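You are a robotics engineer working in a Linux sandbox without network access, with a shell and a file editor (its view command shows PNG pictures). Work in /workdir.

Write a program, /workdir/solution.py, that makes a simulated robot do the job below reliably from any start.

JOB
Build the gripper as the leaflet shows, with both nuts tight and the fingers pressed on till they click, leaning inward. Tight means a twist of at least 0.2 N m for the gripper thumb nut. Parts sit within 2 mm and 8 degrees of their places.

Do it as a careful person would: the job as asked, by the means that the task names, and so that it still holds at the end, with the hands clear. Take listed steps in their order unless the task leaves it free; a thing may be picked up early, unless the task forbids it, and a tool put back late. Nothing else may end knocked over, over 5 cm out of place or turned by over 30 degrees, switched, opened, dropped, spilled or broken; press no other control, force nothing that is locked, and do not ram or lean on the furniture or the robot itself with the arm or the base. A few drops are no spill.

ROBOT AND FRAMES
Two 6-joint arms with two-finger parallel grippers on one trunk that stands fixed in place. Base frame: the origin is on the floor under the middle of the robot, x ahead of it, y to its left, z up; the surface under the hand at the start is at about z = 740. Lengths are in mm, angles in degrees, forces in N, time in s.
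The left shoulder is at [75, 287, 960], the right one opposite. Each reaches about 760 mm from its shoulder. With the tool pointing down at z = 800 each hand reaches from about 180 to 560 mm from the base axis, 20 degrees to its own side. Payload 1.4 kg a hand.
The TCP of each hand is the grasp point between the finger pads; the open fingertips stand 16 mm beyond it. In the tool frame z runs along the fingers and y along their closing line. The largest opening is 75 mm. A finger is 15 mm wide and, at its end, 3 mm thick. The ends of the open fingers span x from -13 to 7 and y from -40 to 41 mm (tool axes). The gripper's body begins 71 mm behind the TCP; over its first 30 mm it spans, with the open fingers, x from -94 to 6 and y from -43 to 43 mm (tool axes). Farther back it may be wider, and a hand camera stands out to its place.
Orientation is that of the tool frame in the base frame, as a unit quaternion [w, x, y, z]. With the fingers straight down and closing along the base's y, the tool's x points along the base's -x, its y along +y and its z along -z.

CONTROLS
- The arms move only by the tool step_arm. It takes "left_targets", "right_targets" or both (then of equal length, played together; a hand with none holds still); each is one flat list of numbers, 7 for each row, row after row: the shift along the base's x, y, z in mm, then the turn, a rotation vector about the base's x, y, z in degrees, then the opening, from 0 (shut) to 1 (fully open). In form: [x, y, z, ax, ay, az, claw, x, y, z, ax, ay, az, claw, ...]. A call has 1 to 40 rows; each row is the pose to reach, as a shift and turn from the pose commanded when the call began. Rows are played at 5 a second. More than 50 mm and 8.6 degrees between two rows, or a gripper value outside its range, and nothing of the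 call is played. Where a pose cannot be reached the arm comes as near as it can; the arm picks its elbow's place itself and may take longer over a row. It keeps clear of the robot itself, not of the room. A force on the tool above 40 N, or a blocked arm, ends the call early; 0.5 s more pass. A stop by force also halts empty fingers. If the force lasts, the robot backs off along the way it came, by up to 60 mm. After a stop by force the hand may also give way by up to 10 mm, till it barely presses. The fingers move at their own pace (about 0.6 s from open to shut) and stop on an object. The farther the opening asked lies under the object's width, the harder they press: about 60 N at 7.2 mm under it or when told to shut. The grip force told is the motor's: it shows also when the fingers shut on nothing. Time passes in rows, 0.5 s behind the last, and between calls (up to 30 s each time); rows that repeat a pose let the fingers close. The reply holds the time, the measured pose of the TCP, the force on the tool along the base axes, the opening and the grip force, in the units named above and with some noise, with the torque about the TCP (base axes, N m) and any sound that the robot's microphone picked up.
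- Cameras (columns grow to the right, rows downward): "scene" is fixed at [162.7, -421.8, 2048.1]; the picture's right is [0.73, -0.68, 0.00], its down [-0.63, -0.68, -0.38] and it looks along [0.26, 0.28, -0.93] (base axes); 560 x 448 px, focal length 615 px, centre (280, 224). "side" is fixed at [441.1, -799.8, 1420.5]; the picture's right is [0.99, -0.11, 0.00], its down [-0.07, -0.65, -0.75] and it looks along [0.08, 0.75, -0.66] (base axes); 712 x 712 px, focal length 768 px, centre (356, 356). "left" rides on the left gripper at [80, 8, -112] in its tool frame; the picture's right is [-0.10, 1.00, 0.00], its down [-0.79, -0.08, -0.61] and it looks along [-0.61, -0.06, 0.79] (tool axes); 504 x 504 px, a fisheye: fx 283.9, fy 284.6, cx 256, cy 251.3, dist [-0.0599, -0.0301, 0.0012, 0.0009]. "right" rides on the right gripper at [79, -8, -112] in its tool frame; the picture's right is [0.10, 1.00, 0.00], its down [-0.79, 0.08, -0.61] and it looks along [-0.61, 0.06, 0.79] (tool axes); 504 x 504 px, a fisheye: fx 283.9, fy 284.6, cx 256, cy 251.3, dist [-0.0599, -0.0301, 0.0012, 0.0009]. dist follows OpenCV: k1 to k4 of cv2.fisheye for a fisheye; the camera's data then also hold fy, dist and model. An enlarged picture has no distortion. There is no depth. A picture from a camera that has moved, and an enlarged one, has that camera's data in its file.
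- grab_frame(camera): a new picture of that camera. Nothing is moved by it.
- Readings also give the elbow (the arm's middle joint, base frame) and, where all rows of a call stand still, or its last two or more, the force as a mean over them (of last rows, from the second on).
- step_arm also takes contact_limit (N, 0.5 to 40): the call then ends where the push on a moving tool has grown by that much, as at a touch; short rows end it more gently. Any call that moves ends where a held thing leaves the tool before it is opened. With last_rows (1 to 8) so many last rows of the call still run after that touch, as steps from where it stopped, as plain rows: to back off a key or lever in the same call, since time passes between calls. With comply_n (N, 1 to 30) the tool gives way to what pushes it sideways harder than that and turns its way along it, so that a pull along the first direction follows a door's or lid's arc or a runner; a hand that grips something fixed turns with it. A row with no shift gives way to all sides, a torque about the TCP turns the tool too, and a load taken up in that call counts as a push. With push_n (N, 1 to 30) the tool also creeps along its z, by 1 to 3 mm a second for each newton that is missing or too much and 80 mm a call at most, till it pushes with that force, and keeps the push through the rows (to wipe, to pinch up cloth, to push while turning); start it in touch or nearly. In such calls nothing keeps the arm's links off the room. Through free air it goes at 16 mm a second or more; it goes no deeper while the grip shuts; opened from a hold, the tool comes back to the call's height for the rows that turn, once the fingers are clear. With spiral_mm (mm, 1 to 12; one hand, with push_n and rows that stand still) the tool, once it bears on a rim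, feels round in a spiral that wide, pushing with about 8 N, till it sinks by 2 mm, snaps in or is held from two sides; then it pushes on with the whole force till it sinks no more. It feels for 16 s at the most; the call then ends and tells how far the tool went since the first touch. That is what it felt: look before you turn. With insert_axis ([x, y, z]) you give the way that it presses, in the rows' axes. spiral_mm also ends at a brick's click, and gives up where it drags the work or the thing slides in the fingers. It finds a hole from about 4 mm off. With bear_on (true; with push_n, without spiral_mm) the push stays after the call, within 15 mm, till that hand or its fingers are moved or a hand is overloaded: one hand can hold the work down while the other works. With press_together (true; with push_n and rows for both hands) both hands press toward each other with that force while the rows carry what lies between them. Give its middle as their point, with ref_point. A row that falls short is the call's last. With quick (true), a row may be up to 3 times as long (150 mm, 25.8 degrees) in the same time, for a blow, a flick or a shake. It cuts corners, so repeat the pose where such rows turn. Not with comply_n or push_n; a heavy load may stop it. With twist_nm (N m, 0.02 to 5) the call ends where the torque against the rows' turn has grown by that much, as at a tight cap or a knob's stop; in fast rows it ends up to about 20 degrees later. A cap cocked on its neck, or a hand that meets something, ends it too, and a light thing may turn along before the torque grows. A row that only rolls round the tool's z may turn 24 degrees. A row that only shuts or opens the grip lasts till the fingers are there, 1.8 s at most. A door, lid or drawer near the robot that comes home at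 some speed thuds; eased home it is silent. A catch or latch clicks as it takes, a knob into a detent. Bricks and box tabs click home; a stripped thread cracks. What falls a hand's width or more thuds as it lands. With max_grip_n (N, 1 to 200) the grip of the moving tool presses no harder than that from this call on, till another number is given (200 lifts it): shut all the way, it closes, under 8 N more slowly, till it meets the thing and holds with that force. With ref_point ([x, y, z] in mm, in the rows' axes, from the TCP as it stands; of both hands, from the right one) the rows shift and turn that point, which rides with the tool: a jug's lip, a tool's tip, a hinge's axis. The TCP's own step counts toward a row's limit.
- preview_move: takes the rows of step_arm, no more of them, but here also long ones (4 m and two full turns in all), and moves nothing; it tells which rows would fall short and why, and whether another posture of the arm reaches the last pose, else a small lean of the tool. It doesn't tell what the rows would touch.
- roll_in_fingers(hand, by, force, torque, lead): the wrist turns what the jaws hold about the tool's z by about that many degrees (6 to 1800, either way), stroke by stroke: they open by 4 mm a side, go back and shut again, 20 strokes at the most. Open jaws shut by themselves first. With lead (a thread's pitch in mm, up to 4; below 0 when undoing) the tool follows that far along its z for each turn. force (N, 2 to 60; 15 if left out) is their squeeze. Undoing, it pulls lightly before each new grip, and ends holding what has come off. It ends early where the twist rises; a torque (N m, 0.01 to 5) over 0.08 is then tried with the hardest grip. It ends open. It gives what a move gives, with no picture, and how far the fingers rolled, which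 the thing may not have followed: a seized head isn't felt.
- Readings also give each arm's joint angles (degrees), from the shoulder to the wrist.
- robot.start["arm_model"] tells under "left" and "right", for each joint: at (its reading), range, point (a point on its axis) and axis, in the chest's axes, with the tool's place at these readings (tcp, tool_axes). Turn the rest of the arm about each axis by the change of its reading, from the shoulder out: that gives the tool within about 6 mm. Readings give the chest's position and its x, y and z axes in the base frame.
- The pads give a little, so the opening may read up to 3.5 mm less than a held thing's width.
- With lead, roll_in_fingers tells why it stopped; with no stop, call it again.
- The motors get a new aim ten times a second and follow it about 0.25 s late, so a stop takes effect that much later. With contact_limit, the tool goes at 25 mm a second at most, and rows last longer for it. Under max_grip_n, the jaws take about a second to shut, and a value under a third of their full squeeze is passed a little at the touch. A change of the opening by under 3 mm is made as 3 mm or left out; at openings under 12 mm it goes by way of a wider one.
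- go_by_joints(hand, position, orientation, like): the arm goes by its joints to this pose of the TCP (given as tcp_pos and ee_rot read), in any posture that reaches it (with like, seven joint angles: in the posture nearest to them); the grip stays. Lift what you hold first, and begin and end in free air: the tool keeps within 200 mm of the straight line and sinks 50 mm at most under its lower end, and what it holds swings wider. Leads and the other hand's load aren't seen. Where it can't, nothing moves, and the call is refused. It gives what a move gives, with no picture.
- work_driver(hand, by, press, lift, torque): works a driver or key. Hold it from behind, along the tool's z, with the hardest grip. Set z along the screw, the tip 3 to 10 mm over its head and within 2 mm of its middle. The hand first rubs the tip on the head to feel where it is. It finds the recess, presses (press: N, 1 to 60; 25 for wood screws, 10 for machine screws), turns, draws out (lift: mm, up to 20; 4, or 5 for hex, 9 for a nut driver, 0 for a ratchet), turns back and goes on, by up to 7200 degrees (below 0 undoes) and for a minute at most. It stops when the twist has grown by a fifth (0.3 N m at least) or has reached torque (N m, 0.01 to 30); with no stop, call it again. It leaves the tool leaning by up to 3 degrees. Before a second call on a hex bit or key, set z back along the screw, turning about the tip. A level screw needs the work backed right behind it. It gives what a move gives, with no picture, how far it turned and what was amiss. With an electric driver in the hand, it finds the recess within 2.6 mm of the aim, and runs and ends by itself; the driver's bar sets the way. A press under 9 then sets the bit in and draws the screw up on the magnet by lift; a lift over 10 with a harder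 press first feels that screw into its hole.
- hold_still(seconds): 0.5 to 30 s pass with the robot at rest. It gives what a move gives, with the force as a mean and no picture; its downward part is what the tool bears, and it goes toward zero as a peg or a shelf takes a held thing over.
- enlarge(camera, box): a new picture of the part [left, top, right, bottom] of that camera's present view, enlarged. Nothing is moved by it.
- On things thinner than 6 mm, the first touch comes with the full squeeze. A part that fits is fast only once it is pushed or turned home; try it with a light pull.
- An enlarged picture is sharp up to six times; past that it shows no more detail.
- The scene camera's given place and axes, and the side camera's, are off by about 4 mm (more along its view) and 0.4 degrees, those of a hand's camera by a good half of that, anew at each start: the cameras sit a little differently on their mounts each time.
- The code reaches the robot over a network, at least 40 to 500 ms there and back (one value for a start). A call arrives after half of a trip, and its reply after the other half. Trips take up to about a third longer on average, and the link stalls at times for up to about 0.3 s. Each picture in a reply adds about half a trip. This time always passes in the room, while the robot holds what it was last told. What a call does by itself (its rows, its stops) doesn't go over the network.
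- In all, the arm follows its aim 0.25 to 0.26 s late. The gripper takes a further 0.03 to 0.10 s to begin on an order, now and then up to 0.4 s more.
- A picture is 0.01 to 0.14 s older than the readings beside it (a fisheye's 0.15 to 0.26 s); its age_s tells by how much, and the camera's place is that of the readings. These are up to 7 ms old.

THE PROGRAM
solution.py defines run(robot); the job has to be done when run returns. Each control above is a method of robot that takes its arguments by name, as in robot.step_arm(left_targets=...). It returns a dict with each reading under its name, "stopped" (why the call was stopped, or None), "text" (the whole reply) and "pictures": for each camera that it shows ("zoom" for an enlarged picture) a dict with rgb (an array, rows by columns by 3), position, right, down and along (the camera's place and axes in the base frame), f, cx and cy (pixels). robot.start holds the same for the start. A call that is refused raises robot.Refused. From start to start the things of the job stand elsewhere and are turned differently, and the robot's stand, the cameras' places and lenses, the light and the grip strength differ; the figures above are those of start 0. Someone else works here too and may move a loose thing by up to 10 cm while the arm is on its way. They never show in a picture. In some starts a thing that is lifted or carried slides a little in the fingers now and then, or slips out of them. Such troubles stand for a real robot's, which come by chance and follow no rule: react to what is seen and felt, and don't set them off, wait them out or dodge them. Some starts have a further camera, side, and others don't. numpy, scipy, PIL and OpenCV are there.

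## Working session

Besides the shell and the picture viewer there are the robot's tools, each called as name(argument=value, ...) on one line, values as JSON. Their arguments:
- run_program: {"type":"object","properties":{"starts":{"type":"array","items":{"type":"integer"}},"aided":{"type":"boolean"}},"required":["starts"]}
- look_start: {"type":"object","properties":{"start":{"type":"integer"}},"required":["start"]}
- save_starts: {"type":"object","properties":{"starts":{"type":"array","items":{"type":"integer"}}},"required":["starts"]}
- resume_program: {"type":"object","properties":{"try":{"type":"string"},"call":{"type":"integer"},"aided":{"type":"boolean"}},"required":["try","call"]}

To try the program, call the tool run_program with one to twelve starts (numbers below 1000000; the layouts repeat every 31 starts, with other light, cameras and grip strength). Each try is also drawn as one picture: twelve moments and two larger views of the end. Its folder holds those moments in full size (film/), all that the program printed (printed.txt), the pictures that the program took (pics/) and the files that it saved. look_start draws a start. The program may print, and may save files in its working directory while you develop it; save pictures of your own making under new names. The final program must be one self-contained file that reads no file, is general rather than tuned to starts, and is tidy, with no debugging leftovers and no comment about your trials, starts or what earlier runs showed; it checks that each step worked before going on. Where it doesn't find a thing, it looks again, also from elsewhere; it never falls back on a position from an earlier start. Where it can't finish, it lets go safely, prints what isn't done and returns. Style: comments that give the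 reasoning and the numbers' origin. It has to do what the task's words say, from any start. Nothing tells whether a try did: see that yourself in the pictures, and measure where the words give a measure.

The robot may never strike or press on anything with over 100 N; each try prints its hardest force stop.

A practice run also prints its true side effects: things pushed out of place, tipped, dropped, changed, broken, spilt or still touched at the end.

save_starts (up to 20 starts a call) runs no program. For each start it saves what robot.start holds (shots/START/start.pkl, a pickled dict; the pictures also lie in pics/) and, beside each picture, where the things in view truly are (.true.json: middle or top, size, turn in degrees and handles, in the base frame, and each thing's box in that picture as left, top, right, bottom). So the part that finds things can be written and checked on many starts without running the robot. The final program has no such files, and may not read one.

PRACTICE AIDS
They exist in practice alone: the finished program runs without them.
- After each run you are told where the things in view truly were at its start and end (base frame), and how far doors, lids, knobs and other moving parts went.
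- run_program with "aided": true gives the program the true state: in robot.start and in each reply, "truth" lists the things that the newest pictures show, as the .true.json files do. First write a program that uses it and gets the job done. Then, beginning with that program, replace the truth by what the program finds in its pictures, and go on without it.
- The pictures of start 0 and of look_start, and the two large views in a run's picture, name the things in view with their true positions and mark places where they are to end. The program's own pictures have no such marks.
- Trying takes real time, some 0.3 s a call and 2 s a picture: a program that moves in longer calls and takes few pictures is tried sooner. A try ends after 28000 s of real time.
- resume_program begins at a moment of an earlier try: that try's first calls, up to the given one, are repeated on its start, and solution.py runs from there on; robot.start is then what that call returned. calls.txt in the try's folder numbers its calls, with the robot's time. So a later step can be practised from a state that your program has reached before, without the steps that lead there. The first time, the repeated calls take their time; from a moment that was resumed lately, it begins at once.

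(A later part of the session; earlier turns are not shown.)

View /workdir/pics/m.png

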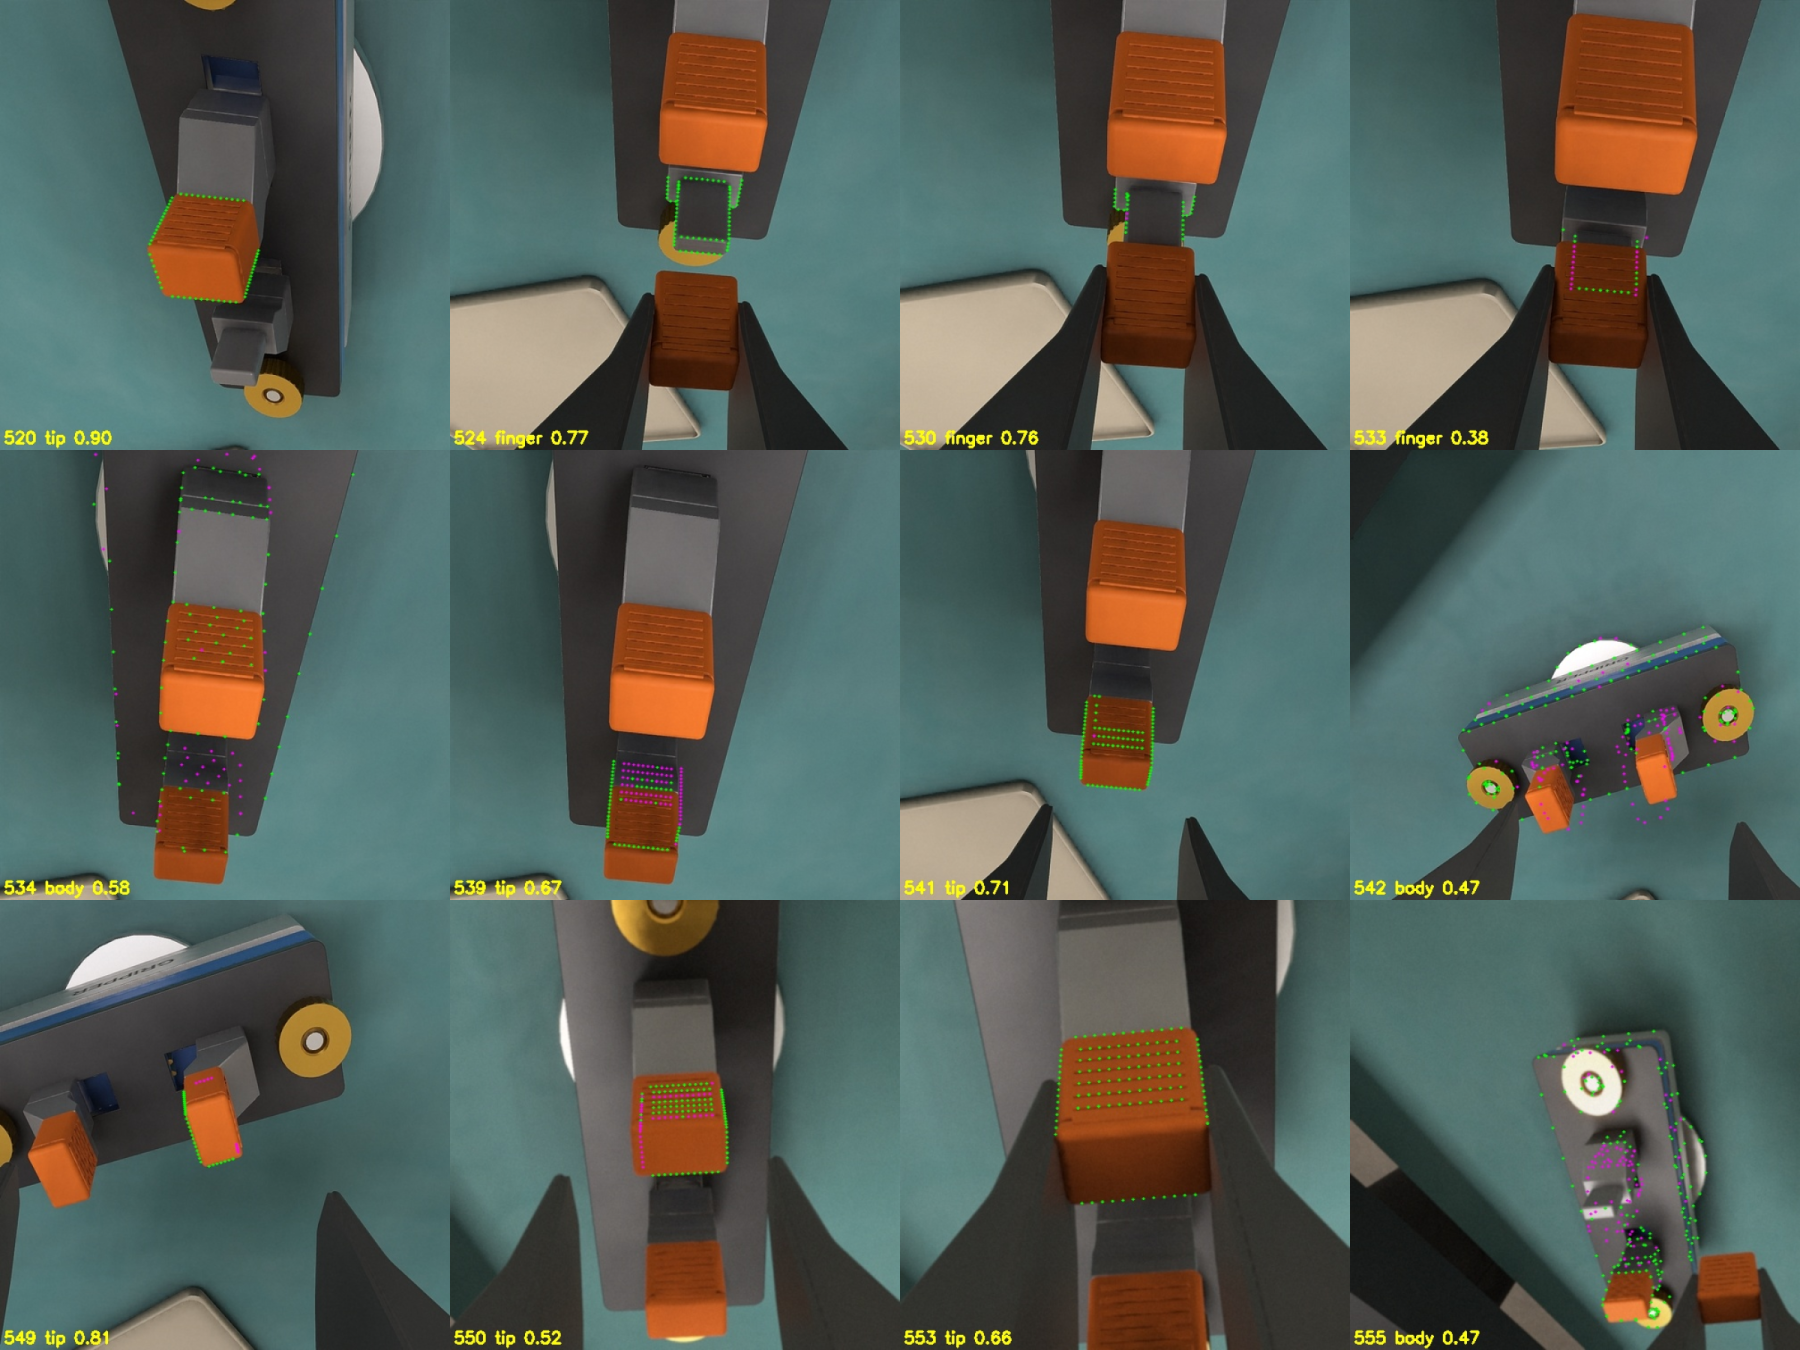

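```bash
cd /workdir; cat src/f_belief.py src/c_view.py src/d_parts.py
```

```text
from e_kin import *
# ---------------------------------------------------------------------------------------------
# What is known only roughly (the arms' flaws, the cameras' mounts, the things' places) is held in
# one extended Kalman filter, so that every picture improves all that it bears on.
# ---------------------------------------------------------------------------------------------
class Belief:
    def __init__(self):
        self.mean, self.cov = np.zeros(0), np.zeros((0, 0))

    def add(self, doubt):
        """Makes room for more unknowns and tells where they are."""
        first = len(self.mean)
        self.mean, self.cov = np.r_[self.mean, np.zeros(len(doubt))], block_diag(self.cov, doubt)
        return slice(first, len(self.mean))

    def fade(self, span, kept, doubt):
        """Some unknowns have drifted: a share of their values is kept, and doubt is added."""
        kept = np.broadcast_to(kept, len(doubt))
        self.mean[span] *= kept
        self.cov[span] *= kept[:, None]
        self.cov[:, span] *= kept
        self.cov[span, span] += doubt

    def replace(self, span, rates, doubt):
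        """Some unknowns give way to new ones, which depend on all the old ones by these rates."""
        shared = rates @ self.cov
        self.cov[span], self.cov[:, span] = shared, shared.T
        self.cov[span, span] = shared @ rates.T + doubt
        self.mean[span] = 0

    def learn(self, relation, noise, fit):
        """Takes in a fit. relation() gives the expected pose in the camera's frame and its rates."""
        before = self.mean.copy()
        for _ in range(3):
            where, rates = relation()
            doubt = rates @ self.cov @ rates.T + noise
            gain = self.cov @ np.linalg.solve(doubt, rates).T
            miss = gap(np.eye(4), inv(where) @ fit.where)
            self.mean = before + gain @ (miss + rates @ (self.mean - before))
        left = np.linalg.inv(np.linalg.inv(doubt) + fit.information)
        self.cov = self.cov - gain @ (doubt - left) @ gain.T
        self.cov = (self.cov + self.cov.T) / 2


class Frame:
    """A pose that rides with a parent (None: the room) and is known within some doubt."""

    def __init__(self, belief, parent, local, doubt):
        self.belief, self.span = belief, belief.add(doubt)
        self.parent, self.nominal = parent, local

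    def put(self, parent, local, doubt):
        self.parent, self.nominal = parent, local
        self.belief.fade(self.span, 0.0, doubt)

    def hand_over(self, parent, place, kept, doubt):
        """It now lies at that place of the room and rides with another parent. kept maps its old
        error against that parent to the new one, and doubt is added, both in the room's axes."""
        axes = carried(pose(turn=place[:3, :3]))
        rates = self.rates(place) - (parent.rates(place) if parent else 0)
        self.belief.replace(self.span, axes.T @ kept @ axes @ rates, axes.T @ doubt @ axes)
        self.parent, self.nominal = parent, inv(parent.pose) @ place if parent else place

    def in_own_axes(self, doubt, about):
        """A doubt that is given in the room's axes, with its turns about a point of the room."""
        rates = carried(inv(self.pose) @ pose(about))
        return rates @ doubt @ rates.T

    def blur(self, doubt):
        self.belief.fade(self.span, 1.0, doubt)

    @property
    def local(self):
        return self.nominal @ displaced(self.belief.mean[self.span])

    @property
    def pose(self):
        return self.parent.pose @ self.local if self.parent else self.local

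    def rates(self, at):
        """How a frame that rides with this one, and now lies at that pose, moves with the unknowns."""
        out = self.parent.rates(at) if self.parent else np.zeros((6, len(self.belief.mean)))
        out[:, self.span] += carried(inv(at) @ self.pose)
        return out


from b_shape import *
# ---------------------------------------------------------------------------------------------
# Pictures, and the fit of shapes to the edges in them
# ---------------------------------------------------------------------------------------------
class Picture:
    """A picture with its lens. Points are given to it in the camera's frame (right, down, along)."""

    def __init__(self, data):
        self.rgb = np.asarray(data["rgb"])
        self.size = np.array(self.rgb.shape[1::-1])
        axes = np.c_[data["right"], data["down"], data["along"]]
        self.told = pose(data["position"], Rotation.from_matrix(axes).as_matrix())
        self.focal = np.array([data["f"], data.get("fy", data["f"])], float)
        # The given centre counts from the picture's corner, pixel numbers from a pixel's middle.
        self.centre = np.array([data["cx"], data["cy"]], float) - 0.5
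        self.dist = data.get("dist")
        self.is_fisheye = data.get("model") == "fisheye"
        self._tones, self._maps = None, {}

    def project(self, points):
        flat = points[..., :2] / np.maximum(points[..., 2:], 1e-3)
        if self.is_fisheye:
            radius = np.maximum(np.linalg.norm(flat, axis=-1, keepdims=True), 1e-9)
            angle = np.arctan(radius)
            flat = flat / radius * angle * np.polyval([*self.dist[::-1], 1], angle ** 2)
        return flat * self.focal + self.centre

    def shows(self, pixels, margin=3):
        inside = np.all((pixels >= margin) & (pixels <= self.size - 1 - margin), -1)
        if self.is_fisheye:      # its picture is round
            inside &= np.linalg.norm((pixels - self.centre) / self.focal, axis=-1) < 0.9
        return inside

    def rays(self, pixels):
        """For a picture without distortion."""
        flat = (np.asarray(pixels, float) - self.centre) / self.focal
        return np.concatenate([flat, np.ones_like(flat[..., :1])], -1)

    @property
    def tones(self):
        """Brightness and two colour differences. The offset of 25 keeps the grain of dark parts
        down where a slope is taken as a share of the brightness."""
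        if self._tones is None:
            r, g, b = cv2.split(self.rgb.astype(np.float32))
            tones = cv2.merge([(r + g + b) / 3 + 25, 0.8 * (r - g), 0.8 * (b - g)])
            self._tones = cv2.GaussianBlur(tones, (0, 0), 0.7)
        return self._tones

    def edge_maps(self, shrink):
        """For eight directions, how sure an edge across it is (0 to 1), in the shrunk picture."""
        if shrink not in self._maps:
            small = cv2.resize(self.tones, None, fx=1 / shrink, fy=1 / shrink,
                               interpolation=cv2.INTER_AREA)
            gx, gy = (cv2.Sobel(small, cv2.CV_32F, *d, scale=1 / 8) for d in ((1, 0), (0, 1)))
            xx, xy, yy = ((a * b).sum(2) / small[..., 0] ** 2
                          for a, b in ((gx, gx), (gx, gy), (gy, gy)))
            maps = []
            for angle in np.arange(8) * np.pi / 8:
                c, s = np.float32(np.cos(angle)), np.float32(np.sin(angle))
                across = np.sqrt(np.maximum(c * c * xx + 2 * c * s * xy + s * s * yy, 0))
                along = np.sqrt(np.maximum(s * s * xx - 2 * c * s * xy + c * c * yy, 0))
                step = np.maximum(across - 1.5 * along, 0)
                sure = step ** 2 / (step ** 2 + 0.02 ** 2)
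                # Less what is usual round there: a patch full of edges matches nothing in special.
                maps.append(cv2.GaussianBlur(sure, (0, 0), 0.7) - 0.7 * cv2.blur(sure, (11, 11)))
            self._maps[shrink] = np.array(maps)
        return self._maps[shrink]

    def find_edges(self, pixels, normals, reach):
        """The peaks of the colour's slope along each normal, within reach pixels:
        their offsets and strengths (0 to 1), both of shape (points, candidates)."""
        steps = np.arange(-reach - 2, reach + 3, dtype=np.float32)
        tangents = normals[:, ::-1] * [1, -1]
        profile = 0
        for aside in (-1.5, 0, 1.5):
            at = (pixels + aside * tangents)[:, None] + steps[:, None] * normals[:, None]
            profile = profile + cv2.remap(self.tones, at.astype(np.float32), None, cv2.INTER_LINEAR,
                                          borderMode=cv2.BORDER_REPLICATE) / 3
        slope = np.linalg.norm(profile[:, 2:] - profile[:, :-2], axis=2) / 2
        before, here, after = slope[:, :-2], slope[:, 1:-1], slope[:, 2:]
        is_peak = (here > before) & (here >= after)
        offsets = steps[2:-2] + 0.5 * (before - after) / np.minimum(before - 2 * here + after, -1e-6)
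        here = here / profile[:, 2:-2, 0]
        strengths = here ** 2 / (here ** 2 + 0.015 ** 2) * (0.6 + 0.4 * here / (here + 0.08))
        return np.where(is_peak, offsets, 0), strengths * is_peak


class Edges:
    """The edges of some shapes that a picture should show.

    parts is a list of (shape, pose) in one frame, which lies at where in the camera's frame.
    screens, in the camera's frame, only hide; they are grown by margin, being less sure."""

    def __init__(self, picture, where, parts, screens=(), margin=1.0, most=500):
        eye = inv(where)[:3, 3]
        found = []
        for number, (shape, place) in enumerate(parts):
            points, keen, faces = shape.edge_points(apply(inv(place), eye), picture.focal[0])
            found.append(np.c_[apply(place, points), shape.tangents @ place[:3, :3].T,
                               apply(place, keen), np.full(len(points), number),
                               np.arange(len(points))][faces])
        found = np.vstack(found)
        ahead = apply(where, found[:, :3])
        found = found[picture.shows(picture.project(ahead)) & (ahead[:, 2] > 20)
                      & (unit(ahead)[:, 2] > 0.35)]
        found = found[np.linspace(0, len(found) - 1, min(len(found), 2 * most)).astype(int)]
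        self.in_frame = len(found)
        for group, frame, grow in ((parts, np.eye(4), -0.3), (screens, where, margin)):
            for shape, place in group:
                back = inv(place) @ frame
                found = found[~shape.hides(apply(back, eye), apply(back, found[:, 6:9]), grow)]
        # An edge seen nearly end on gives no direction.
        found = found[np.abs(np.sum(unit(found[:, :3] - eye) * found[:, 3:6], 1)) < 0.97]
        self.picture, self.points, self.tangents = picture, found[:, :3], found[:, 3:6]
        self.part, self.index = found[:, 9], found[:, 10]

    def __len__(self):
        return len(self.points)

    def project(self, where):
        """Their pixels and their normals in the picture."""
        pixels = self.picture.project(apply(where, self.points))
        along = self.picture.project(apply(where, self.points + 0.1 * self.tangents)) - pixels
        return pixels, unit(along[:, ::-1] * [1, -1])

    def rates(self, where, normals, about):
        """Pixels along the normals for each mm and degree that the shapes move in their frame."""
        pixels = self.picture.project(apply(where, self.points))
        per_mm = np.stack([np.sum((self.picture.project(apply(where, self.points + 0.01 * axis))
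                                   - pixels) * normals, 1) / 0.01 for axis in (X, Y, Z)], 1)
        return np.c_[per_mm, np.radians(np.cross(self.points - about, per_mm))]

    def match(self, where, spread):
        """For each edge, the offset in pixels to the picture's edge that is likely the same,
        when they are some spread pixels apart, and how much to trust it (0 to 1)."""
        pixels, normals = self.project(where)
        offsets, strengths = self.picture.find_edges(pixels, normals, int(np.ceil(2.5 * spread)))
        odds = strengths * np.exp(-0.5 * (offsets / spread) ** 2)
        total = odds.sum(1)
        offset = (odds * offsets).sum(1) / np.maximum(total, 1e-9)
        return offset, total / (total + 0.15), odds.max(1), normals

    def shift_scores(self, where, shrink, reach):
        """How well the edges match at each shift of up to reach pixels of the shrunk picture."""
        pixels, normals = self.project(where)
        maps = np.pad(self.picture.edge_maps(shrink), ((0, 0), (reach, reach), (reach, reach)))
        cells = np.round((pixels + 0.5) / shrink - 0.5).astype(int)
        cells = np.clip(cells, 0, np.array(maps.shape[:0:-1]) - 2 * reach - 1)
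        channels = np.round(np.arctan2(normals[:, 1], normals[:, 0]) / (np.pi / 8)).astype(int) % 8
        windows = np.lib.stride_tricks.sliding_window_view(maps, (2 * reach + 1,) * 2, (1, 2))
        return windows[channels, cells[:, 1], cells[:, 0]].mean(0)


class Fit:
    """A pose found in pictures. quality (0 to 1) is the share of its edges that were found."""

    def __init__(self, where, offset, information, quality, count):
        self.where, self.offset, self.information = where, offset, information
        self.quality, self.count, self.is_accepted = quality, count, False

    def __bool__(self):
        return self.is_accepted


def refine(pictures, where, parts, screens, doubt, about, offset=np.zeros(6), spreads=(4, 3, 2, 1.3)):
    """Pulls the parts onto the pictures' edges. The pictures are of one camera at one place.

    doubt is the 6 x 6 covariance of the parts' displacement from where, about that point."""
    prior = np.linalg.inv(doubt)
    information, quality = np.zeros((6, 6)), np.zeros(1)
    for number, spread in enumerate(spreads):
        if number in (0, len(spreads) - 1):
            now = where @ displaced(offset, about)
            seen = [e for e in (Edges(p, now, parts, screens) for p in pictures) if len(e) >= 6]
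        for _ in range(2 if seen else 0):
            now = where @ displaced(offset, about)
            information, pull, quality = np.zeros((6, 6)), np.zeros(6), []
            for edges in seen:
                miss, trust, sure, normals = edges.match(now, spread)
                rates = edges.rates(now, normals, about)
                # Neighbours on an edge share their errors, so many points count as some 60.
                trust = trust * min(1.0, 60 / len(edges)) / (0.4 * spread) ** 2
                information += rates.T @ (rates * trust[:, None])
                pull += rates.T @ (miss * trust)
                quality.append(sure)
            offset = offset + 1.2 * np.linalg.solve(information + prior, pull - prior @ offset)
            quality = np.concatenate(quality)
    return Fit(where @ displaced(offset, about), offset, information, float(quality.mean()),
               len(quality))


def locate(pictures, where, parts, screens, doubt, about, tries=3):
    """Like refine, but first searches all that the doubt allows, in the first picture."""
    picture = pictures[0]
    edges = Edges(picture, where, parts, screens, most=150)
    if len(edges) < 6:
        return Fit(where, np.zeros(6), np.zeros((6, 6)), 0.0, 0)
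    # What each of six independent one-sigma displacements does in the picture: a shift of the
    # whole, which is searched at once, and a rest, whose largest two ways are tried step by step.
    root = np.linalg.cholesky(doubt)
    flow = np.stack([edges.rates(where, np.tile(axis, (len(edges), 1)), about) @ root
                     for axis in np.eye(2)], 1)
    shift = flow.mean(0)
    unshift = shift.T @ np.linalg.inv(shift @ shift.T + 0.25 * np.eye(2))
    rest = (flow @ (np.eye(6) - unshift @ shift)).reshape(-1, 6) / np.sqrt(len(edges))
    _, sizes, ways = np.linalg.svd(rest, full_matrices=False)
    pixels, _ = edges.project(where)
    span = 3 * np.linalg.norm(shift, axis=1).max()
    shrink = int(np.clip(round(max(span / 30, np.ptp(pixels, axis=0).max() / 110)), 1, 5))
    reach = int(np.clip(span / shrink + 2, 3, 45))
    cells = np.stack(np.meshgrid(*[np.arange(-reach, reach + 1)] * 2), -1) * shrink
    counts = [int(min(limit, 2.6 * size / (1.3 * shrink))) for size, limit in zip(sizes, (6, 2))]
    peaks = []
    for a in np.arange(-counts[0], counts[0] + 1) * 2.6 / (counts[0] + 0.5):
        for b in np.arange(-counts[1], counts[1] + 1) * 2.6 / (counts[1] + 0.5):
            base = (np.eye(6) - unshift @ shift) @ (a * ways[0] + b * ways[1])
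            sigmas = base + cells @ unshift.T
            scores = edges.shift_scores(where @ displaced(root @ base, about), shrink, reach)
            scores = (scores - 0.004 * np.sum(sigmas ** 2, -1)).astype(np.float32)
            is_peak = scores >= cv2.dilate(scores, np.ones((5, 5)))
            for k in np.argsort(-scores[is_peak])[:2]:
                peaks.append((scores[is_peak][k], sigmas[is_peak][k]))
    peaks.sort(key=lambda peak: -peak[0])
    starts = []
    for score, sigmas in peaks:
        apart = [np.sqrt(np.mean((flow @ (sigmas - other)) ** 2)) for other in starts]
        if len(starts) < tries and score > 0.7 * peaks[0][0] and min(apart, default=99) > 2.5 * shrink:
            starts.append(sigmas)
    spreads = (2 * shrink + 2, 1.5 * shrink + 1.5, shrink + 1, 2, 1.3)
    fits = [refine(pictures, where, parts, screens, doubt, about, root @ sigmas, spreads)
            for sigmas in starts or [np.zeros(6)]]
    return max(fits, key=lambda fit: fit.quality - 0.003 * fit.offset @ np.linalg.solve(doubt, fit.offset))


from c_view import *
# ---------------------------------------------------------------------------------------------
# The kit. Sizes in mm, measured by fitting these shapes to enlarged pictures of the parts.
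# Each frame has z up as the part is built in, with its origin in the part's underside.
# ---------------------------------------------------------------------------------------------
STUD_X = 66.0
TOOTH_PITCH = np.pi * 1.5      # module 1.5: the pinion has 16 teeth and is 27 mm across


def plate(height, holes):
    """The guide frame and the cover share the body's outline and its two stud holes."""
    for_studs = [cylinder(x, 0, 8.8, 0, height) for x in (-STUD_X, STUD_X)]
    return Shape([box(-76, 76, -29, 29, 0, height, 4, 0.3)], holes + for_studs, pitch=3)


def slider():
    """Its origin lies under the post; the rack runs toward -x."""
    teeth = [Prism([[x - 1.7, 13.87], [x - 0.5, 10.5], [x + 0.5, 10.5], [x + 1.7, 13.87]], 0, 10)
             for x in -9.55 - TOOTH_PITCH * np.arange(9)]
    return Shape([box(-7, 7, -8, 13.87, 0, 10), box(-51, 7, 13.87, 22, 0, 10),
                  box(-6.6, 6.6, -7, 7, 10, 17.8, 0.8, 0.8),
                  box(-5.4, 5.4, -6, 6, 17.8, 30.8, 1, 1)] + teeth, pitch=1.5)


def pinion():
    tooth = [[9.6, -1.55], [13.4, -0.52], [13.4, 0.52], [9.6, 1.55]]
    teeth = [Prism(tooth, 0, 10, frame=level(0, 0, 0, 22.5 * k)) for k in range(16)]
    return Shape([cylinder(0, 0, 20.25, 0, 10)] + teeth, [cylinder(0, 0, 6.3, 0, 10)], pitch=2.5)


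def finger():
    """Its origin lies under the socket; it leans toward -x."""
    on_edge = pose(turn=np.c_[X, Z, -Y])
    bend = [[-9, 20], [9, 20], [-2, 36], [-14, 36], [-14, 30]]
    return Shape([box(-9, 9, -10, 10, 0, 20, 0.4, 0.3), Prism(bend, -10, 10, 0, 0.3, on_edge),
                  box(-11, -5, -7, 7, 36, 57, 1, 1)], [box(-5.8, 5.8, -6.4, 6.4, 0, 14)],
                 [box(-9, 9, -10, 10, 14.1, 14.11)], pitch=1.5)


def tip():
    """Its wide faces are ribbed, and on its narrow ones a groove runs under its top."""
    lines = [box(-6.55, 6.55, -8, 8, z, z + 3) for z in (4.7, 10.7, 16.7)] + [box(-5, 5, -10.5, 10.5, 22.1, 22.2)]
    return Shape([box(-6.55, 6.55, -10.5, 10.5, 0, 26, 1.6, 1.6)], [box(-3.3, 3.3, -7.3, 7.3, 0, 22)],
                 lines, seam_scale=1.7, pitch=1.5)


SHAPES = {
    "body": Shape([box(-76, 76, -29, 29, 8, 40, 4, 0.3), cylinder(0, 0, 83.8, 0.3, 7.3, 0.8)]
                  + [cylinder(x, 0, *sizes) for x in (-STUD_X, STUD_X)
                     for sizes in ((7.85, 40, 87.3), (5.9, 88.1, 88.3))],
                  [box(-30.4, 10.4, -10.4, 10.4, 16, 40)], pitch=3),
    "servo": Shape([box(-20, 20, -10, 10, 0, 35.7, 1, 1), cylinder(10, 0, 5.8, 35.7, 52, 1.5)],
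                   seams=[box(-20.1, 20.1, -10.1, 10.1, 12.3, 24.2, 1)]),
    "spacer": Shape([cylinder(0, 0, 16, 0, 12, 0.5)], [cylinder(0, 0, 8.8, 0, 12)]),
    "frame": plate(16.5, [box(-41, 41, -22.4, 22.4, 6, 16.5), cylinder(0, 0, 9, 0, 6)]),
    "pinion": pinion(),
    "slider": slider(),
    "cover": plate(5.8, [box(x, x + 29.6, -7.5, 7.5, 0, 5.8) for x in (-41.6, 12)]),
    "nut": Shape([cylinder(0, 0, 25.3, 4, 14), cylinder(0, 0, 14, 0, 4)],
                 [cylinder(0, 0, 9.6, 9, 14)]),
    "finger": finger(),
    "tip": tip(),
    "tray": Shape([box(-120, 120, -125, 125, 0, 12, 10, 1)],
                  [box(-117, 117, -122, 122, 4, 12, 8)], pitch=6),
}

# The robot's hand in its tool frame, measured the same way.
MOST_OPENING = 75.0
JAW_END = 16.0       # the jaws end this far beyond the TCP
PAD_X = -1.0         # the middle of their ends


def jaw(side, sections, **options):
    """Sections are (z, back x, front x, thickness); the pad lies in y = 0."""
    rings = [[[x, side * y, z] for x in (back, front) for y in (0, thick)]
             for z, back, front, thick in sections]
    return Shape([Solid(a + b) for a, b in zip(rings, rings[1:])], **options)


def jaw_stress(points):
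    """Only the short edge at its end tells how far out a jaw is; the pad's front edge hardly shows."""
    x, y, z = points.T
    return np.where(x < 5.3, 1, np.where(z > JAW_END - 0.1, 8, np.abs(y) > 0.1))


JAW_SECTIONS = [(JAW_END, -5.9, 5.4, 2.85), (-11.2, -29.1, 5.55, 7.55), (-50, -51.7, 6.2, 23.1)]
JAWS = {side: jaw(side, JAW_SECTIONS) for side in (-1, 1)}
JAW_OUTLINES = {side: jaw(side, JAW_SECTIONS, pitch=1, stress=jaw_stress) for side in (-1, 1)}
JAW_ROOTS = {side: jaw(side, [(-44, -48, 7, 21), (-58, -94, 7, 25), (-71, -94, 7, 25)], pitch=12)
             for side in (-1, 1)}
PALM = Shape([box(-94, 8, -50, 50, -105, -62), box(-94, -10, -34, 34, -200, -105)], pitch=12)
CAMERA_ARM = Shape([box(70, 104, -24, 24, -137, -102), box(-10, 70, -12, 12, -138, -112)], pitch=12)


def hand_shapes(tool, opening):
    """The hand as a list of (shape, pose)."""
    jaws = [(shapes[side], tool @ pose(Y * side * opening / 2))
            for shapes in (JAWS, JAW_ROOTS) for side in (-1, 1)]
    return jaws + [(PALM, tool), (CAMERA_ARM, tool)]
```

```bash
cd /workdir; cat src/g_arm.py
```

```text
from f_belief import *
# ---------------------------------------------------------------------------------------------
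# An arm: where its tool truly is, and how to get it to a true pose in spite of soft joints
# ---------------------------------------------------------------------------------------------
class Trouble(Exception):
    """A step went wrong and has to be begun anew."""


class Slipped(Trouble):
    pass


class Stopped(Trouble):
    pass


def take_picture(robot, camera, box=None):
    if box is None:
        return Picture(robot.grab_frame(camera=camera)["pictures"][camera])
    return Picture(robot.enlarge(camera=camera, box=[float(round(v)) for v in box])["pictures"]["zoom"])


class Onlooker:
    """A camera that is fixed in the room."""

    def __init__(self, robot, name, belief):
        self.robot, self.name, self.lens = robot, name, Picture(robot.start["pictures"][name])
        self.camera = Frame(belief, None, self.lens.told, doubts(4, 4, 8, 0.4, 0.4, 0.4))

    def shoot(self, box=None):
        return take_picture(self.robot, self.name, box)

    def zoom(self, points):
        size = self.lens.size
        pixels = self.lens.project(apply(inv(self.camera.pose), points))
        half = size / 2 * np.clip((np.ptp(pixels, axis=0) / size).max(), 1 / 6, 1)
        middle = np.clip((pixels.min(0) + pixels.max(0)) / 2, half, size - half)
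        return self.shoot(np.r_[middle - half, middle + half])

    def tiles(self, points):
        """Pictures that together show these points with some 1.5 pixels to the mm."""
        ahead = apply(inv(self.camera.pose), points)
        pixels = self.lens.project(ahead)
        pixels = pixels[self.lens.shows(pixels, 0)]
        size = self.lens.size / np.clip(1.5 * np.median(ahead[:, 2]) / self.lens.focal[0], 1, 6)
        first = np.minimum(pixels.min(0), self.lens.size - size)
        last = np.maximum(pixels.max(0) - size, first)
        counts = np.ceil((last - first) / (0.94 * size)).astype(int) + 1
        corners = np.array(list(product(*map(np.linspace, first, last, counts))))
        return [self.shoot(np.r_[corner, corner + size]) for corner in corners
                if np.all((pixels >= corner) & (pixels <= corner + size), 1).any()]


WANDER = 0.04         # degrees: what the model of the flaws leaves unexplained in a joint
PLAY = 0.15           # degrees: the usual backlash to either side
# Friction holds a joint till its aim leads by a good deal more than these degrees, to either side;
# then it jumps by some 0.4 degrees, which for the elbow is 3 mm at the tool.
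STICKING = np.array([0.06, 0.65, 0.2, 0.22, 0.1, 0.18])
STRAIGHTEST = 22.0    # the least that the elbow is to read; it is straight at 14 degrees
ROW_MM, ROW_DEGREES = 30.0, 7.0      # well within what a row may take
# The robot keeps its hands off its stand. As preview_move tells, that acts like a block that ends
# at this x and z, and like these balls round the hand: x, y, z in the tool frame, and radius.
STAND_X, STAND_Z = 174.0, 857.0
PARK_RADIUS = 230.0
JAW_POINT = np.array([PAD_X, 0, JAW_END])
HAND_BALLS = np.array([[-44, 0, -80, 58], [0, 0, 0, 28], [85, 0, -120, 10], [-44, 0, -165, 23]])


class Arm:
    def __init__(self, robot, hand, belief):
        self.robot, self.hand, self.belief = robot, hand, belief
        self.chain = Chain(robot.start, hand)
        self.side = 1 if hand == "left" else -1
        # The flaws, sized from camera views in many postures: each link is off by a millimetre or
        # two, each joint's zero by some degrees, and each joint sags under load and has backlash.
        links = [block_diag(doubts(1.3, 1.3, 1.3), doubts(0.3, 0.3, 0.3) + 3 ** 2 * np.outer(a, a))
                 for a in self.chain.axes]
        self.span = belief.add(block_diag(*links, doubts(1, 1, 1, 0.3, 0.3, 0.3),
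                                          doubts(0.01, 0.1, 0.1, 0.4, 0.4, 0.4), doubts(*[PLAY] * 6)))
        self.wander = belief.add(doubts(*[WANDER] * 6))
        self.lens = Picture(robot.start["pictures"][hand])
        self.mount = inv(self.chain.tool) @ self.lens.told
        self.camera = Frame(belief, self, self.mount, doubts(2.5, 2.5, 4, 0.3, 0.3, 0.3))
        self.is_calibrated = False
        self.q, self.aim = self.chain.at.copy(), self.chain.at.copy()
        self.slack = np.zeros(6)      # where each joint lies in its backlash, from -1 to 1
        self.width = self.opening = min(robot.start[hand + "_width"], MOST_OPENING)
        self.wound = np.zeros(6)      # where each joint's aim lies within STICKING
        self.pressed, self.free, self.deepest = 0.0, self.lead, np.inf
        self.held_width, self.load, self.point = None, 0.0, JAW_POINT
        self.is_adrift = False        # after a stop the robot's aim is known only roughly
        self.shyness = 20.0           # mm kept from the stand: the readings are off by that much
        self.reply, self.heard = robot.start, []
        self.set_park(0.0)

    def set_park(self, aside):
        """It waits over the mat, with the hand so many mm to the outside of its shoulder."""
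        turn = rot(Z * self.side * np.degrees(np.arcsin(aside / PARK_RADIUS)))
        self.parked = pose(self.chain.shoulder * [1, 1, 0] + turn @ [PARK_RADIUS, 0, 990], turn @ rot(Y * 180))

    # ----- where the tool truly is

    def torques(self, q):
        """Gravity's torque on each joint in N m, from a rough guess of the links' masses in kg."""
        links = self.chain.links(q)
        at = [link[:3, 3] / 1000 for link in links]
        masses = [(1, (at[1] + at[2]) / 2, 1.5), (2, (at[2] + at[3]) / 2, 1.0), (3, at[4], 0.5),
                  (4, at[5], 0.4), (5, apply(links[6], [-44, 0, -90]) / 1000, 0.8), (5, at[6], self.load)]
        moments = np.array([sum(kg * (where - at[j]) for last, where, kg in masses if last >= j)
                            for j in range(6)])
        axes = np.array([link[:3, :3] @ axis for link, axis in zip(links, self.chain.axes)])
        return np.sum(np.cross(moments, -9.81 * Z) * axes, 1)

    def links(self, q):
        flaws = self.belief.mean[self.span].reshape(9, 6)
        extra = flaws[7] * self.torques(q) + flaws[8] * self.slack + self.belief.mean[self.wander]
        return self.chain.links(q + extra, flaws[:7])

    @property
    def pose(self):
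        return self.links(self.q)[-1]

    def rates(self, at):
        links, back = self.links(self.q), inv(at)
        joints = self.chain.jacobian(links, at)
        out = np.zeros((6, len(self.belief.mean)))
        out[:, self.span] = np.hstack([carried(back @ link) for link in links]
                                      + [joints * self.torques(self.q), joints * self.slack])
        out[:, self.wander] = joints
        return out

    @property
    def offsets(self):
        """By how many degrees the joints truly stand beyond their readings."""
        return self.chain.inverse(self.pose)[0] - self.q

    def joints_for(self, tool):
        """The readings at which the tool is truly at that pose, or as near as the arm gets."""
        q = self.chain.inverse(tool)[0] - self.offsets
        low, high = (self.chain.limits + [1.5, -1.5]).T
        low[2] = STRAIGHTEST
        q, is_free = np.clip(q, low, high), np.ones(6, bool)
        for _ in range(6):
            links = self.links(q)
            rates = self.chain.jacobian(links, links[-1]) * is_free
            miss = gap(np.eye(4), inv(links[-1]) @ tool)
            wanted = q + np.linalg.solve(rates.T @ rates + 0.001 * np.eye(6), rates.T @ miss)
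            q = np.clip(wanted, low, high)
            is_free &= q == wanted
        return q

    def strain(self, tools, offsets=None):
        """A cost for tool poses near the stand or the end of a joint or of the reach; inf beyond."""
        q, bend = self.chain.inverse(tools)
        offsets = self.offsets if offsets is None else offsets
        q, bend = q - offsets, np.minimum(bend, bend - offsets[2])
        room = np.minimum(q - self.chain.limits[:, 0], self.chain.limits[:, 1] - q).min(-1)
        balls = tools[..., ::2, :3] @ HAND_BALLS[:, :3].T + tools[..., ::2, 3:] - [[STAND_X], [STAND_Z]]
        spare = (np.linalg.norm(np.maximum(balls, 0), axis=-2) - HAND_BALLS[:, 3]).min(-1) - self.shyness
        cost = (np.maximum(34 - bend, 0) + np.maximum(14 - room, 0) + np.maximum(20 - spare, 0)) / 3
        # Folded up tighter than 135 degrees, the hand nears the arm's own base.
        # A hand with its wrist takes up some 105 mm to all sides of its TCP.
        apart = np.linalg.norm(tools[..., :2, 3] - self.other.parked[:2, 3], axis=-1)
        return np.where((bend > 16) & (bend < 135) & (room > 5) & (spare > 0) & (apart > 230), cost, np.inf)

    def take_joints(self, q):
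        change = q - self.q
        self.q = q
        self.slack = np.clip(self.slack - change / PLAY, -1, 1)
        kept = np.exp(-np.abs(change) / 6 - norm(change) / 30)
        self.belief.fade(self.wander, kept, doubts(*WANDER * np.sqrt(1 - kept ** 2)))

    def read(self, reply):
        """The joint angles come rounded to 0.1 degree; the TCP's reading makes them finer."""
        self.reply, self.width = reply, reply[self.hand + "_width"]
        self.heard += [line for line in reply["text"].splitlines() if line.startswith("heard")]
        w, x, y, z = reply[self.hand + "_ee_rot"]
        told = pose(reply[self.hand + "_tcp_pos"], Rotation.from_quat([x, y, z, w]).as_matrix())
        q = np.array(reply[self.hand + "_joint angles"], float)[JOINTS]
        links = self.chain.links(q)
        weights = 1 / np.array([0.08, 0.08, 0.08, 0.05, 0.05, 0.05])
        rates = self.chain.jacobian(links, links[-1]) * weights[:, None]
        miss = gap(np.eye(4), inv(links[-1]) @ told) * weights
        self.take_joints(q + np.linalg.solve(rates.T @ rates + np.eye(6) / 0.04 ** 2, rates.T @ miss))

    @property
    def force(self):
        return np.array(self.reply[self.hand + "_wrist_force"])

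    @property
    def twist(self):
        """The torque on the tool about the upright."""
        return self.reply[self.hand + "_wrist_torque"][2]

    def shoot(self, box=None):
        picture = take_picture(self.robot, self.hand, box)
        q, bend = self.chain.inverse(picture.told @ inv(self.mount))
        if bend > 20:
            self.take_joints(q)
        return picture

    def zoom(self, points):
        """A picture that is filled by these points of the room. From row 345 down the camera sees
        only its own hand, and near its rim the lens gives no enlargement."""
        size = self.lens.size
        pixels = np.clip(self.lens.project(apply(inv(self.camera.pose), points)), 60, (size[0] - 60, 345))
        half = np.clip(np.ptp(pixels, axis=0).max() / 2 + 14, 42, 190)
        middle = np.clip((pixels.min(0) + pixels.max(0)) / 2, half + 40, size - half - 40)
        return self.shoot(np.r_[middle - half, middle + half])

    # ----- moving

    def play(self, aims, opening=None, pace=1.0, rest=0, **options):
        """Leads the joints' aim through these, in rows as long as pace allows, and rests some rows."""
        if opening is not None:
            self.opening = float(np.clip(opening, 0, MOST_OPENING))
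        path = [self.aim]
        for aim in aims:
            start = path[-1]
            tools = [self.chain.forward(start + (aim - start) * s) for s in (0, 0.25, 0.5, 0.75, 1)]
            longest = max(max(norm(g[:3]) / ROW_MM, norm(g[3:]) / ROW_DEGREES)
                          for g in map(gap, tools, tools[1:]))
            count = max(1, int(np.ceil(4 * longest / pace)))
            path += [start + (aim - start) * (k + 1) / count for k in range(count)]
        path = path[1:] + path[-1:] * rest
        if pace > 1:
            options["quick"] = True
        for first in range(0, len(path), 40):
            rows, origin = path[first:first + 40], self.chain.forward(self.aim)
            for change in np.diff([self.aim, *rows], axis=0):
                self.wound = np.clip(self.wound + change, -STICKING, STICKING)
            targets = [float(v) for q in rows
                       for v in (*gap(origin, self.chain.forward(q)), self.opening / MOST_OPENING)]
            self.read(self.robot.step_arm(**{self.hand + "_targets": targets}, **options))
            is_short = "out of reach" in self.reply["text"]
            self.aim = rows[-1]
            if self.reply["stopped"] or is_short:
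                self.aim, self.wound, self.is_adrift = self.q.copy(), np.zeros(6), True
            self.pressed, self.free, self.deepest = 0.0, self.lead, np.inf
            # The pads give by up to 3.5 mm.
            if self.held_width and self.width < max(self.held_width - 5, self.held_width / 4):
                raise Slipped("it slipped out of the fingers")
            if self.reply["stopped"]:
                raise Stopped(f"the {self.hand} arm was stopped: {self.reply['stopped']}")
            if is_short:
                self.shyness += 10
                raise Trouble(f"the {self.hand} arm doesn't reach there")

    def renew_aim(self):
        """go_by_joints takes a pose of the room, so after it the robot's aim is known again."""
        aim = self.aim if self.load else self.q
        tool = self.chain.forward(aim)
        x, y, z, w = Rotation.from_matrix(tool[:3, :3]).as_quat().tolist()
        try:
            self.read(self.robot.go_by_joints(hand=self.hand, position=tool[:3, 3].tolist(),
                                              orientation=[w, x, y, z], like=np.insert(aim, 2, 0).tolist()))
        except self.robot.Refused:
            return
        self.aim, self.is_adrift = aim, bool(self.reply["stopped"])

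    def follow(self, tools, **options):
        """Moves the aim as the tool would have to move, which keeps the lead that the joints'
        friction takes up."""
        self.play([self.aim + self.joints_for(tool) - self.q for tool in tools], **options)

    def glide(self, tool, **options):
        """To a true pose along a straight line."""
        start = self.pose
        way = gap(start, tool)
        count = int(np.ceil(max(norm(way[:3]) / 12, norm(way[3:]) / 5, 1)))
        self.follow([moved(start, way * (k + 1) / count) for k in range(count)], **options)

    @property
    def pitch_axis(self):
        return self.links(self.q)[1][:3, :3] @ self.chain.axes[1]

    def miss(self, tool, way=Z):
        """What is left to a pose, at the jaws' ends or the held thing's foot: how far down against
        that way, and the rest. Turns under 0.3 degrees are let be: the wrist sticks that much."""
        miss = gap(self.pose @ pose(self.point), tool @ pose(self.point))
        left = -miss[2] / way[2]
        return left, np.r_[miss[:3] + left * way, miss[3:] - np.clip(miss[3:], -0.3, 0.3)]

    @property
    def height(self):
        return apply(self.chain.forward(self.q), self.point)[2]

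    def nudge(self, tool, down, way=Z, give=0.0, gain=0.6):
        """One short step of the aim: so far down, and aside toward that pose. The elbow has the
        roughest jumps, so it gets to its last angle early and then rests, for which the tool's
        pitch may give by so many degrees.

        Force readings drown in the joints' friction, so a touch is told by the aim running ahead:
        pressed counts by how many mm (0.3 to 1.3 N each) since the tool last went down freely."""
        left, aside = self.miss(tool, way)
        links, axis = self.links(self.q), np.r_[way, 0, 0, 0]
        to_joints = np.linalg.inv(self.chain.jacobian(links, pose(apply(links[-1], self.point))))
        step = to_joints @ (aside * np.repeat([gain, min(gain, 0.4)], 3) - down * axis)
        if give:
            pitching = to_joints[:, 3:] @ self.pitch_axis
            whole = to_joints[2] @ (aside - left * axis)
            spared = abs(pitching[2]) * give * (0.4 if left > 8 else 1)
            elbow = (whole - np.clip(whole, -spared, spared)) * np.clip(abs(down) / max(left - 8, 1), 0.4, 0.9)
            elbow = np.clip(elbow, np.clip(STRAIGHTEST + 2 - self.q[2], -2.5, 0), 2.5)
            step += pitching * np.clip((elbow - step[2]) / pitching[2], -3, 3)
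        pressed, free, deepest = self.pressed, self.free, min(self.deepest, self.height)
        # A joint that is to turn back first has to be led across its sticking.
        self.play([self.aim + step + (np.abs(step) > 0.03) * (np.sign(step) * STICKING - self.wound)])
        pressed += down - 2 * max(deepest - self.height, 0)
        if pressed > 0:
            self.pressed, self.free, self.deepest = pressed, free, min(deepest, self.height)

    @property
    def gain(self):
        """A tool that bears on something doesn't follow sideways, and would jump once it is freed."""
        return 0.6 * np.clip(1.5 - self.pressed / 6, 0, 1)

    def approach(self, tool, height, within, way=Z, give=1.0):
        """Down through free air to that height over a pose, steering by the readings. It keeps
        higher while it is off."""
        idle = 0
        for _ in range(30):
            left, aside = self.miss(tool, way)
            left, turn = left - height, np.cross(aside[3:], self.pitch_axis)
            off = max(norm(aside[:3]), 0.7 * norm(turn))
            if left < 1.0 and off < within + 0.3 * max(idle - 2, 0):
                return
            if self.pressed > 18 or idle > 10:
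                break
            down = np.clip(min(0.6 * left + 0.6, left - 0.5 * (off - within)), 0, 8 if self.pressed < 6 else 2.5)
            # A joint that sticks needs more and more.
            self.nudge(tool, down, way, give, max(self.gain, 0.3) + 0.15 * min(idle, 3))
            idle += left < 1.0
        self.ease()
        raise Trouble(f"something is in the {self.hand} hand's way")

    def lower(self, tool, patience, step=1.5, play=0.0, way=Z, give=1.0):
        """Goes down to a pose in short steps, or till the tool is pressed on something by patience
        mm, and tells if it is. It doesn't steer against misses smaller than play."""
        while self.pressed < patience:
            left, aside = self.miss(tool, way)
            if left < 0.5:
                return False
            gain = self.gain * max(0.0, 1 - play / max(norm(aside[:3]), 1e-9))
            self.nudge(tool, min(step, max(1.5, 0.5 * left)), way, give, gain)
        return True

    def wiggle(self):
        """Rubs a tool that bears on something to and fro in all directions, wider and wider, so that
        it may find an opening. Friction takes up much of each stroke. Tells how far it sank."""
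        tool, height = self.pose, self.height
        ends = [rot(Z * 205 * k) @ X * reach for k, reach in enumerate((0, *np.linspace(3, 10, 9), 0))]
        shifts = np.vstack([np.linspace(a, b, 5)[1:] for a, b in zip(ends, ends[1:])])
        twists = 1.5 * np.sin(np.linspace(0, 6 * np.pi, len(shifts)))
        self.follow([shifted(turned(tool, Z * twist, tool[:3, 3]), shift) for shift, twist in zip(shifts, twists)])
        return height - self.height

    def back_off(self, tool, height):
        """Up till it is that high over a pose."""
        for _ in range(4):
            left = self.miss(tool)[0]
            if left < height:
                self.nudge(shifted(tool, Z * (height + 2)), left - height - 2, give=1)

    def ease(self):
        """Takes back the push that has built up."""
        if self.pressed:
            self.relax(self.free)

    @property
    def lead(self):
        return self.aim - self.q, self.wound

    def relax(self, lead):
        """Gives the joints' aim a lead over their readings that it had before."""
        self.play([self.q + lead[0]])
        self.wound, self.free = lead[1], lead

    def open(self, opening):
        self.held_width, self.load, self.point = None, 0.0, JAW_POINT
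        self.play([self.aim], opening, rest=1, max_grip_n=200)

    def shut(self, force):
        self.play([self.aim], 0, rest=2, max_grip_n=force)

    def settle(self):
        """Unwinds the joints, so that a jolt doesn't make one jump."""
        self.play([self.aim - 1.5 * self.wound])
```

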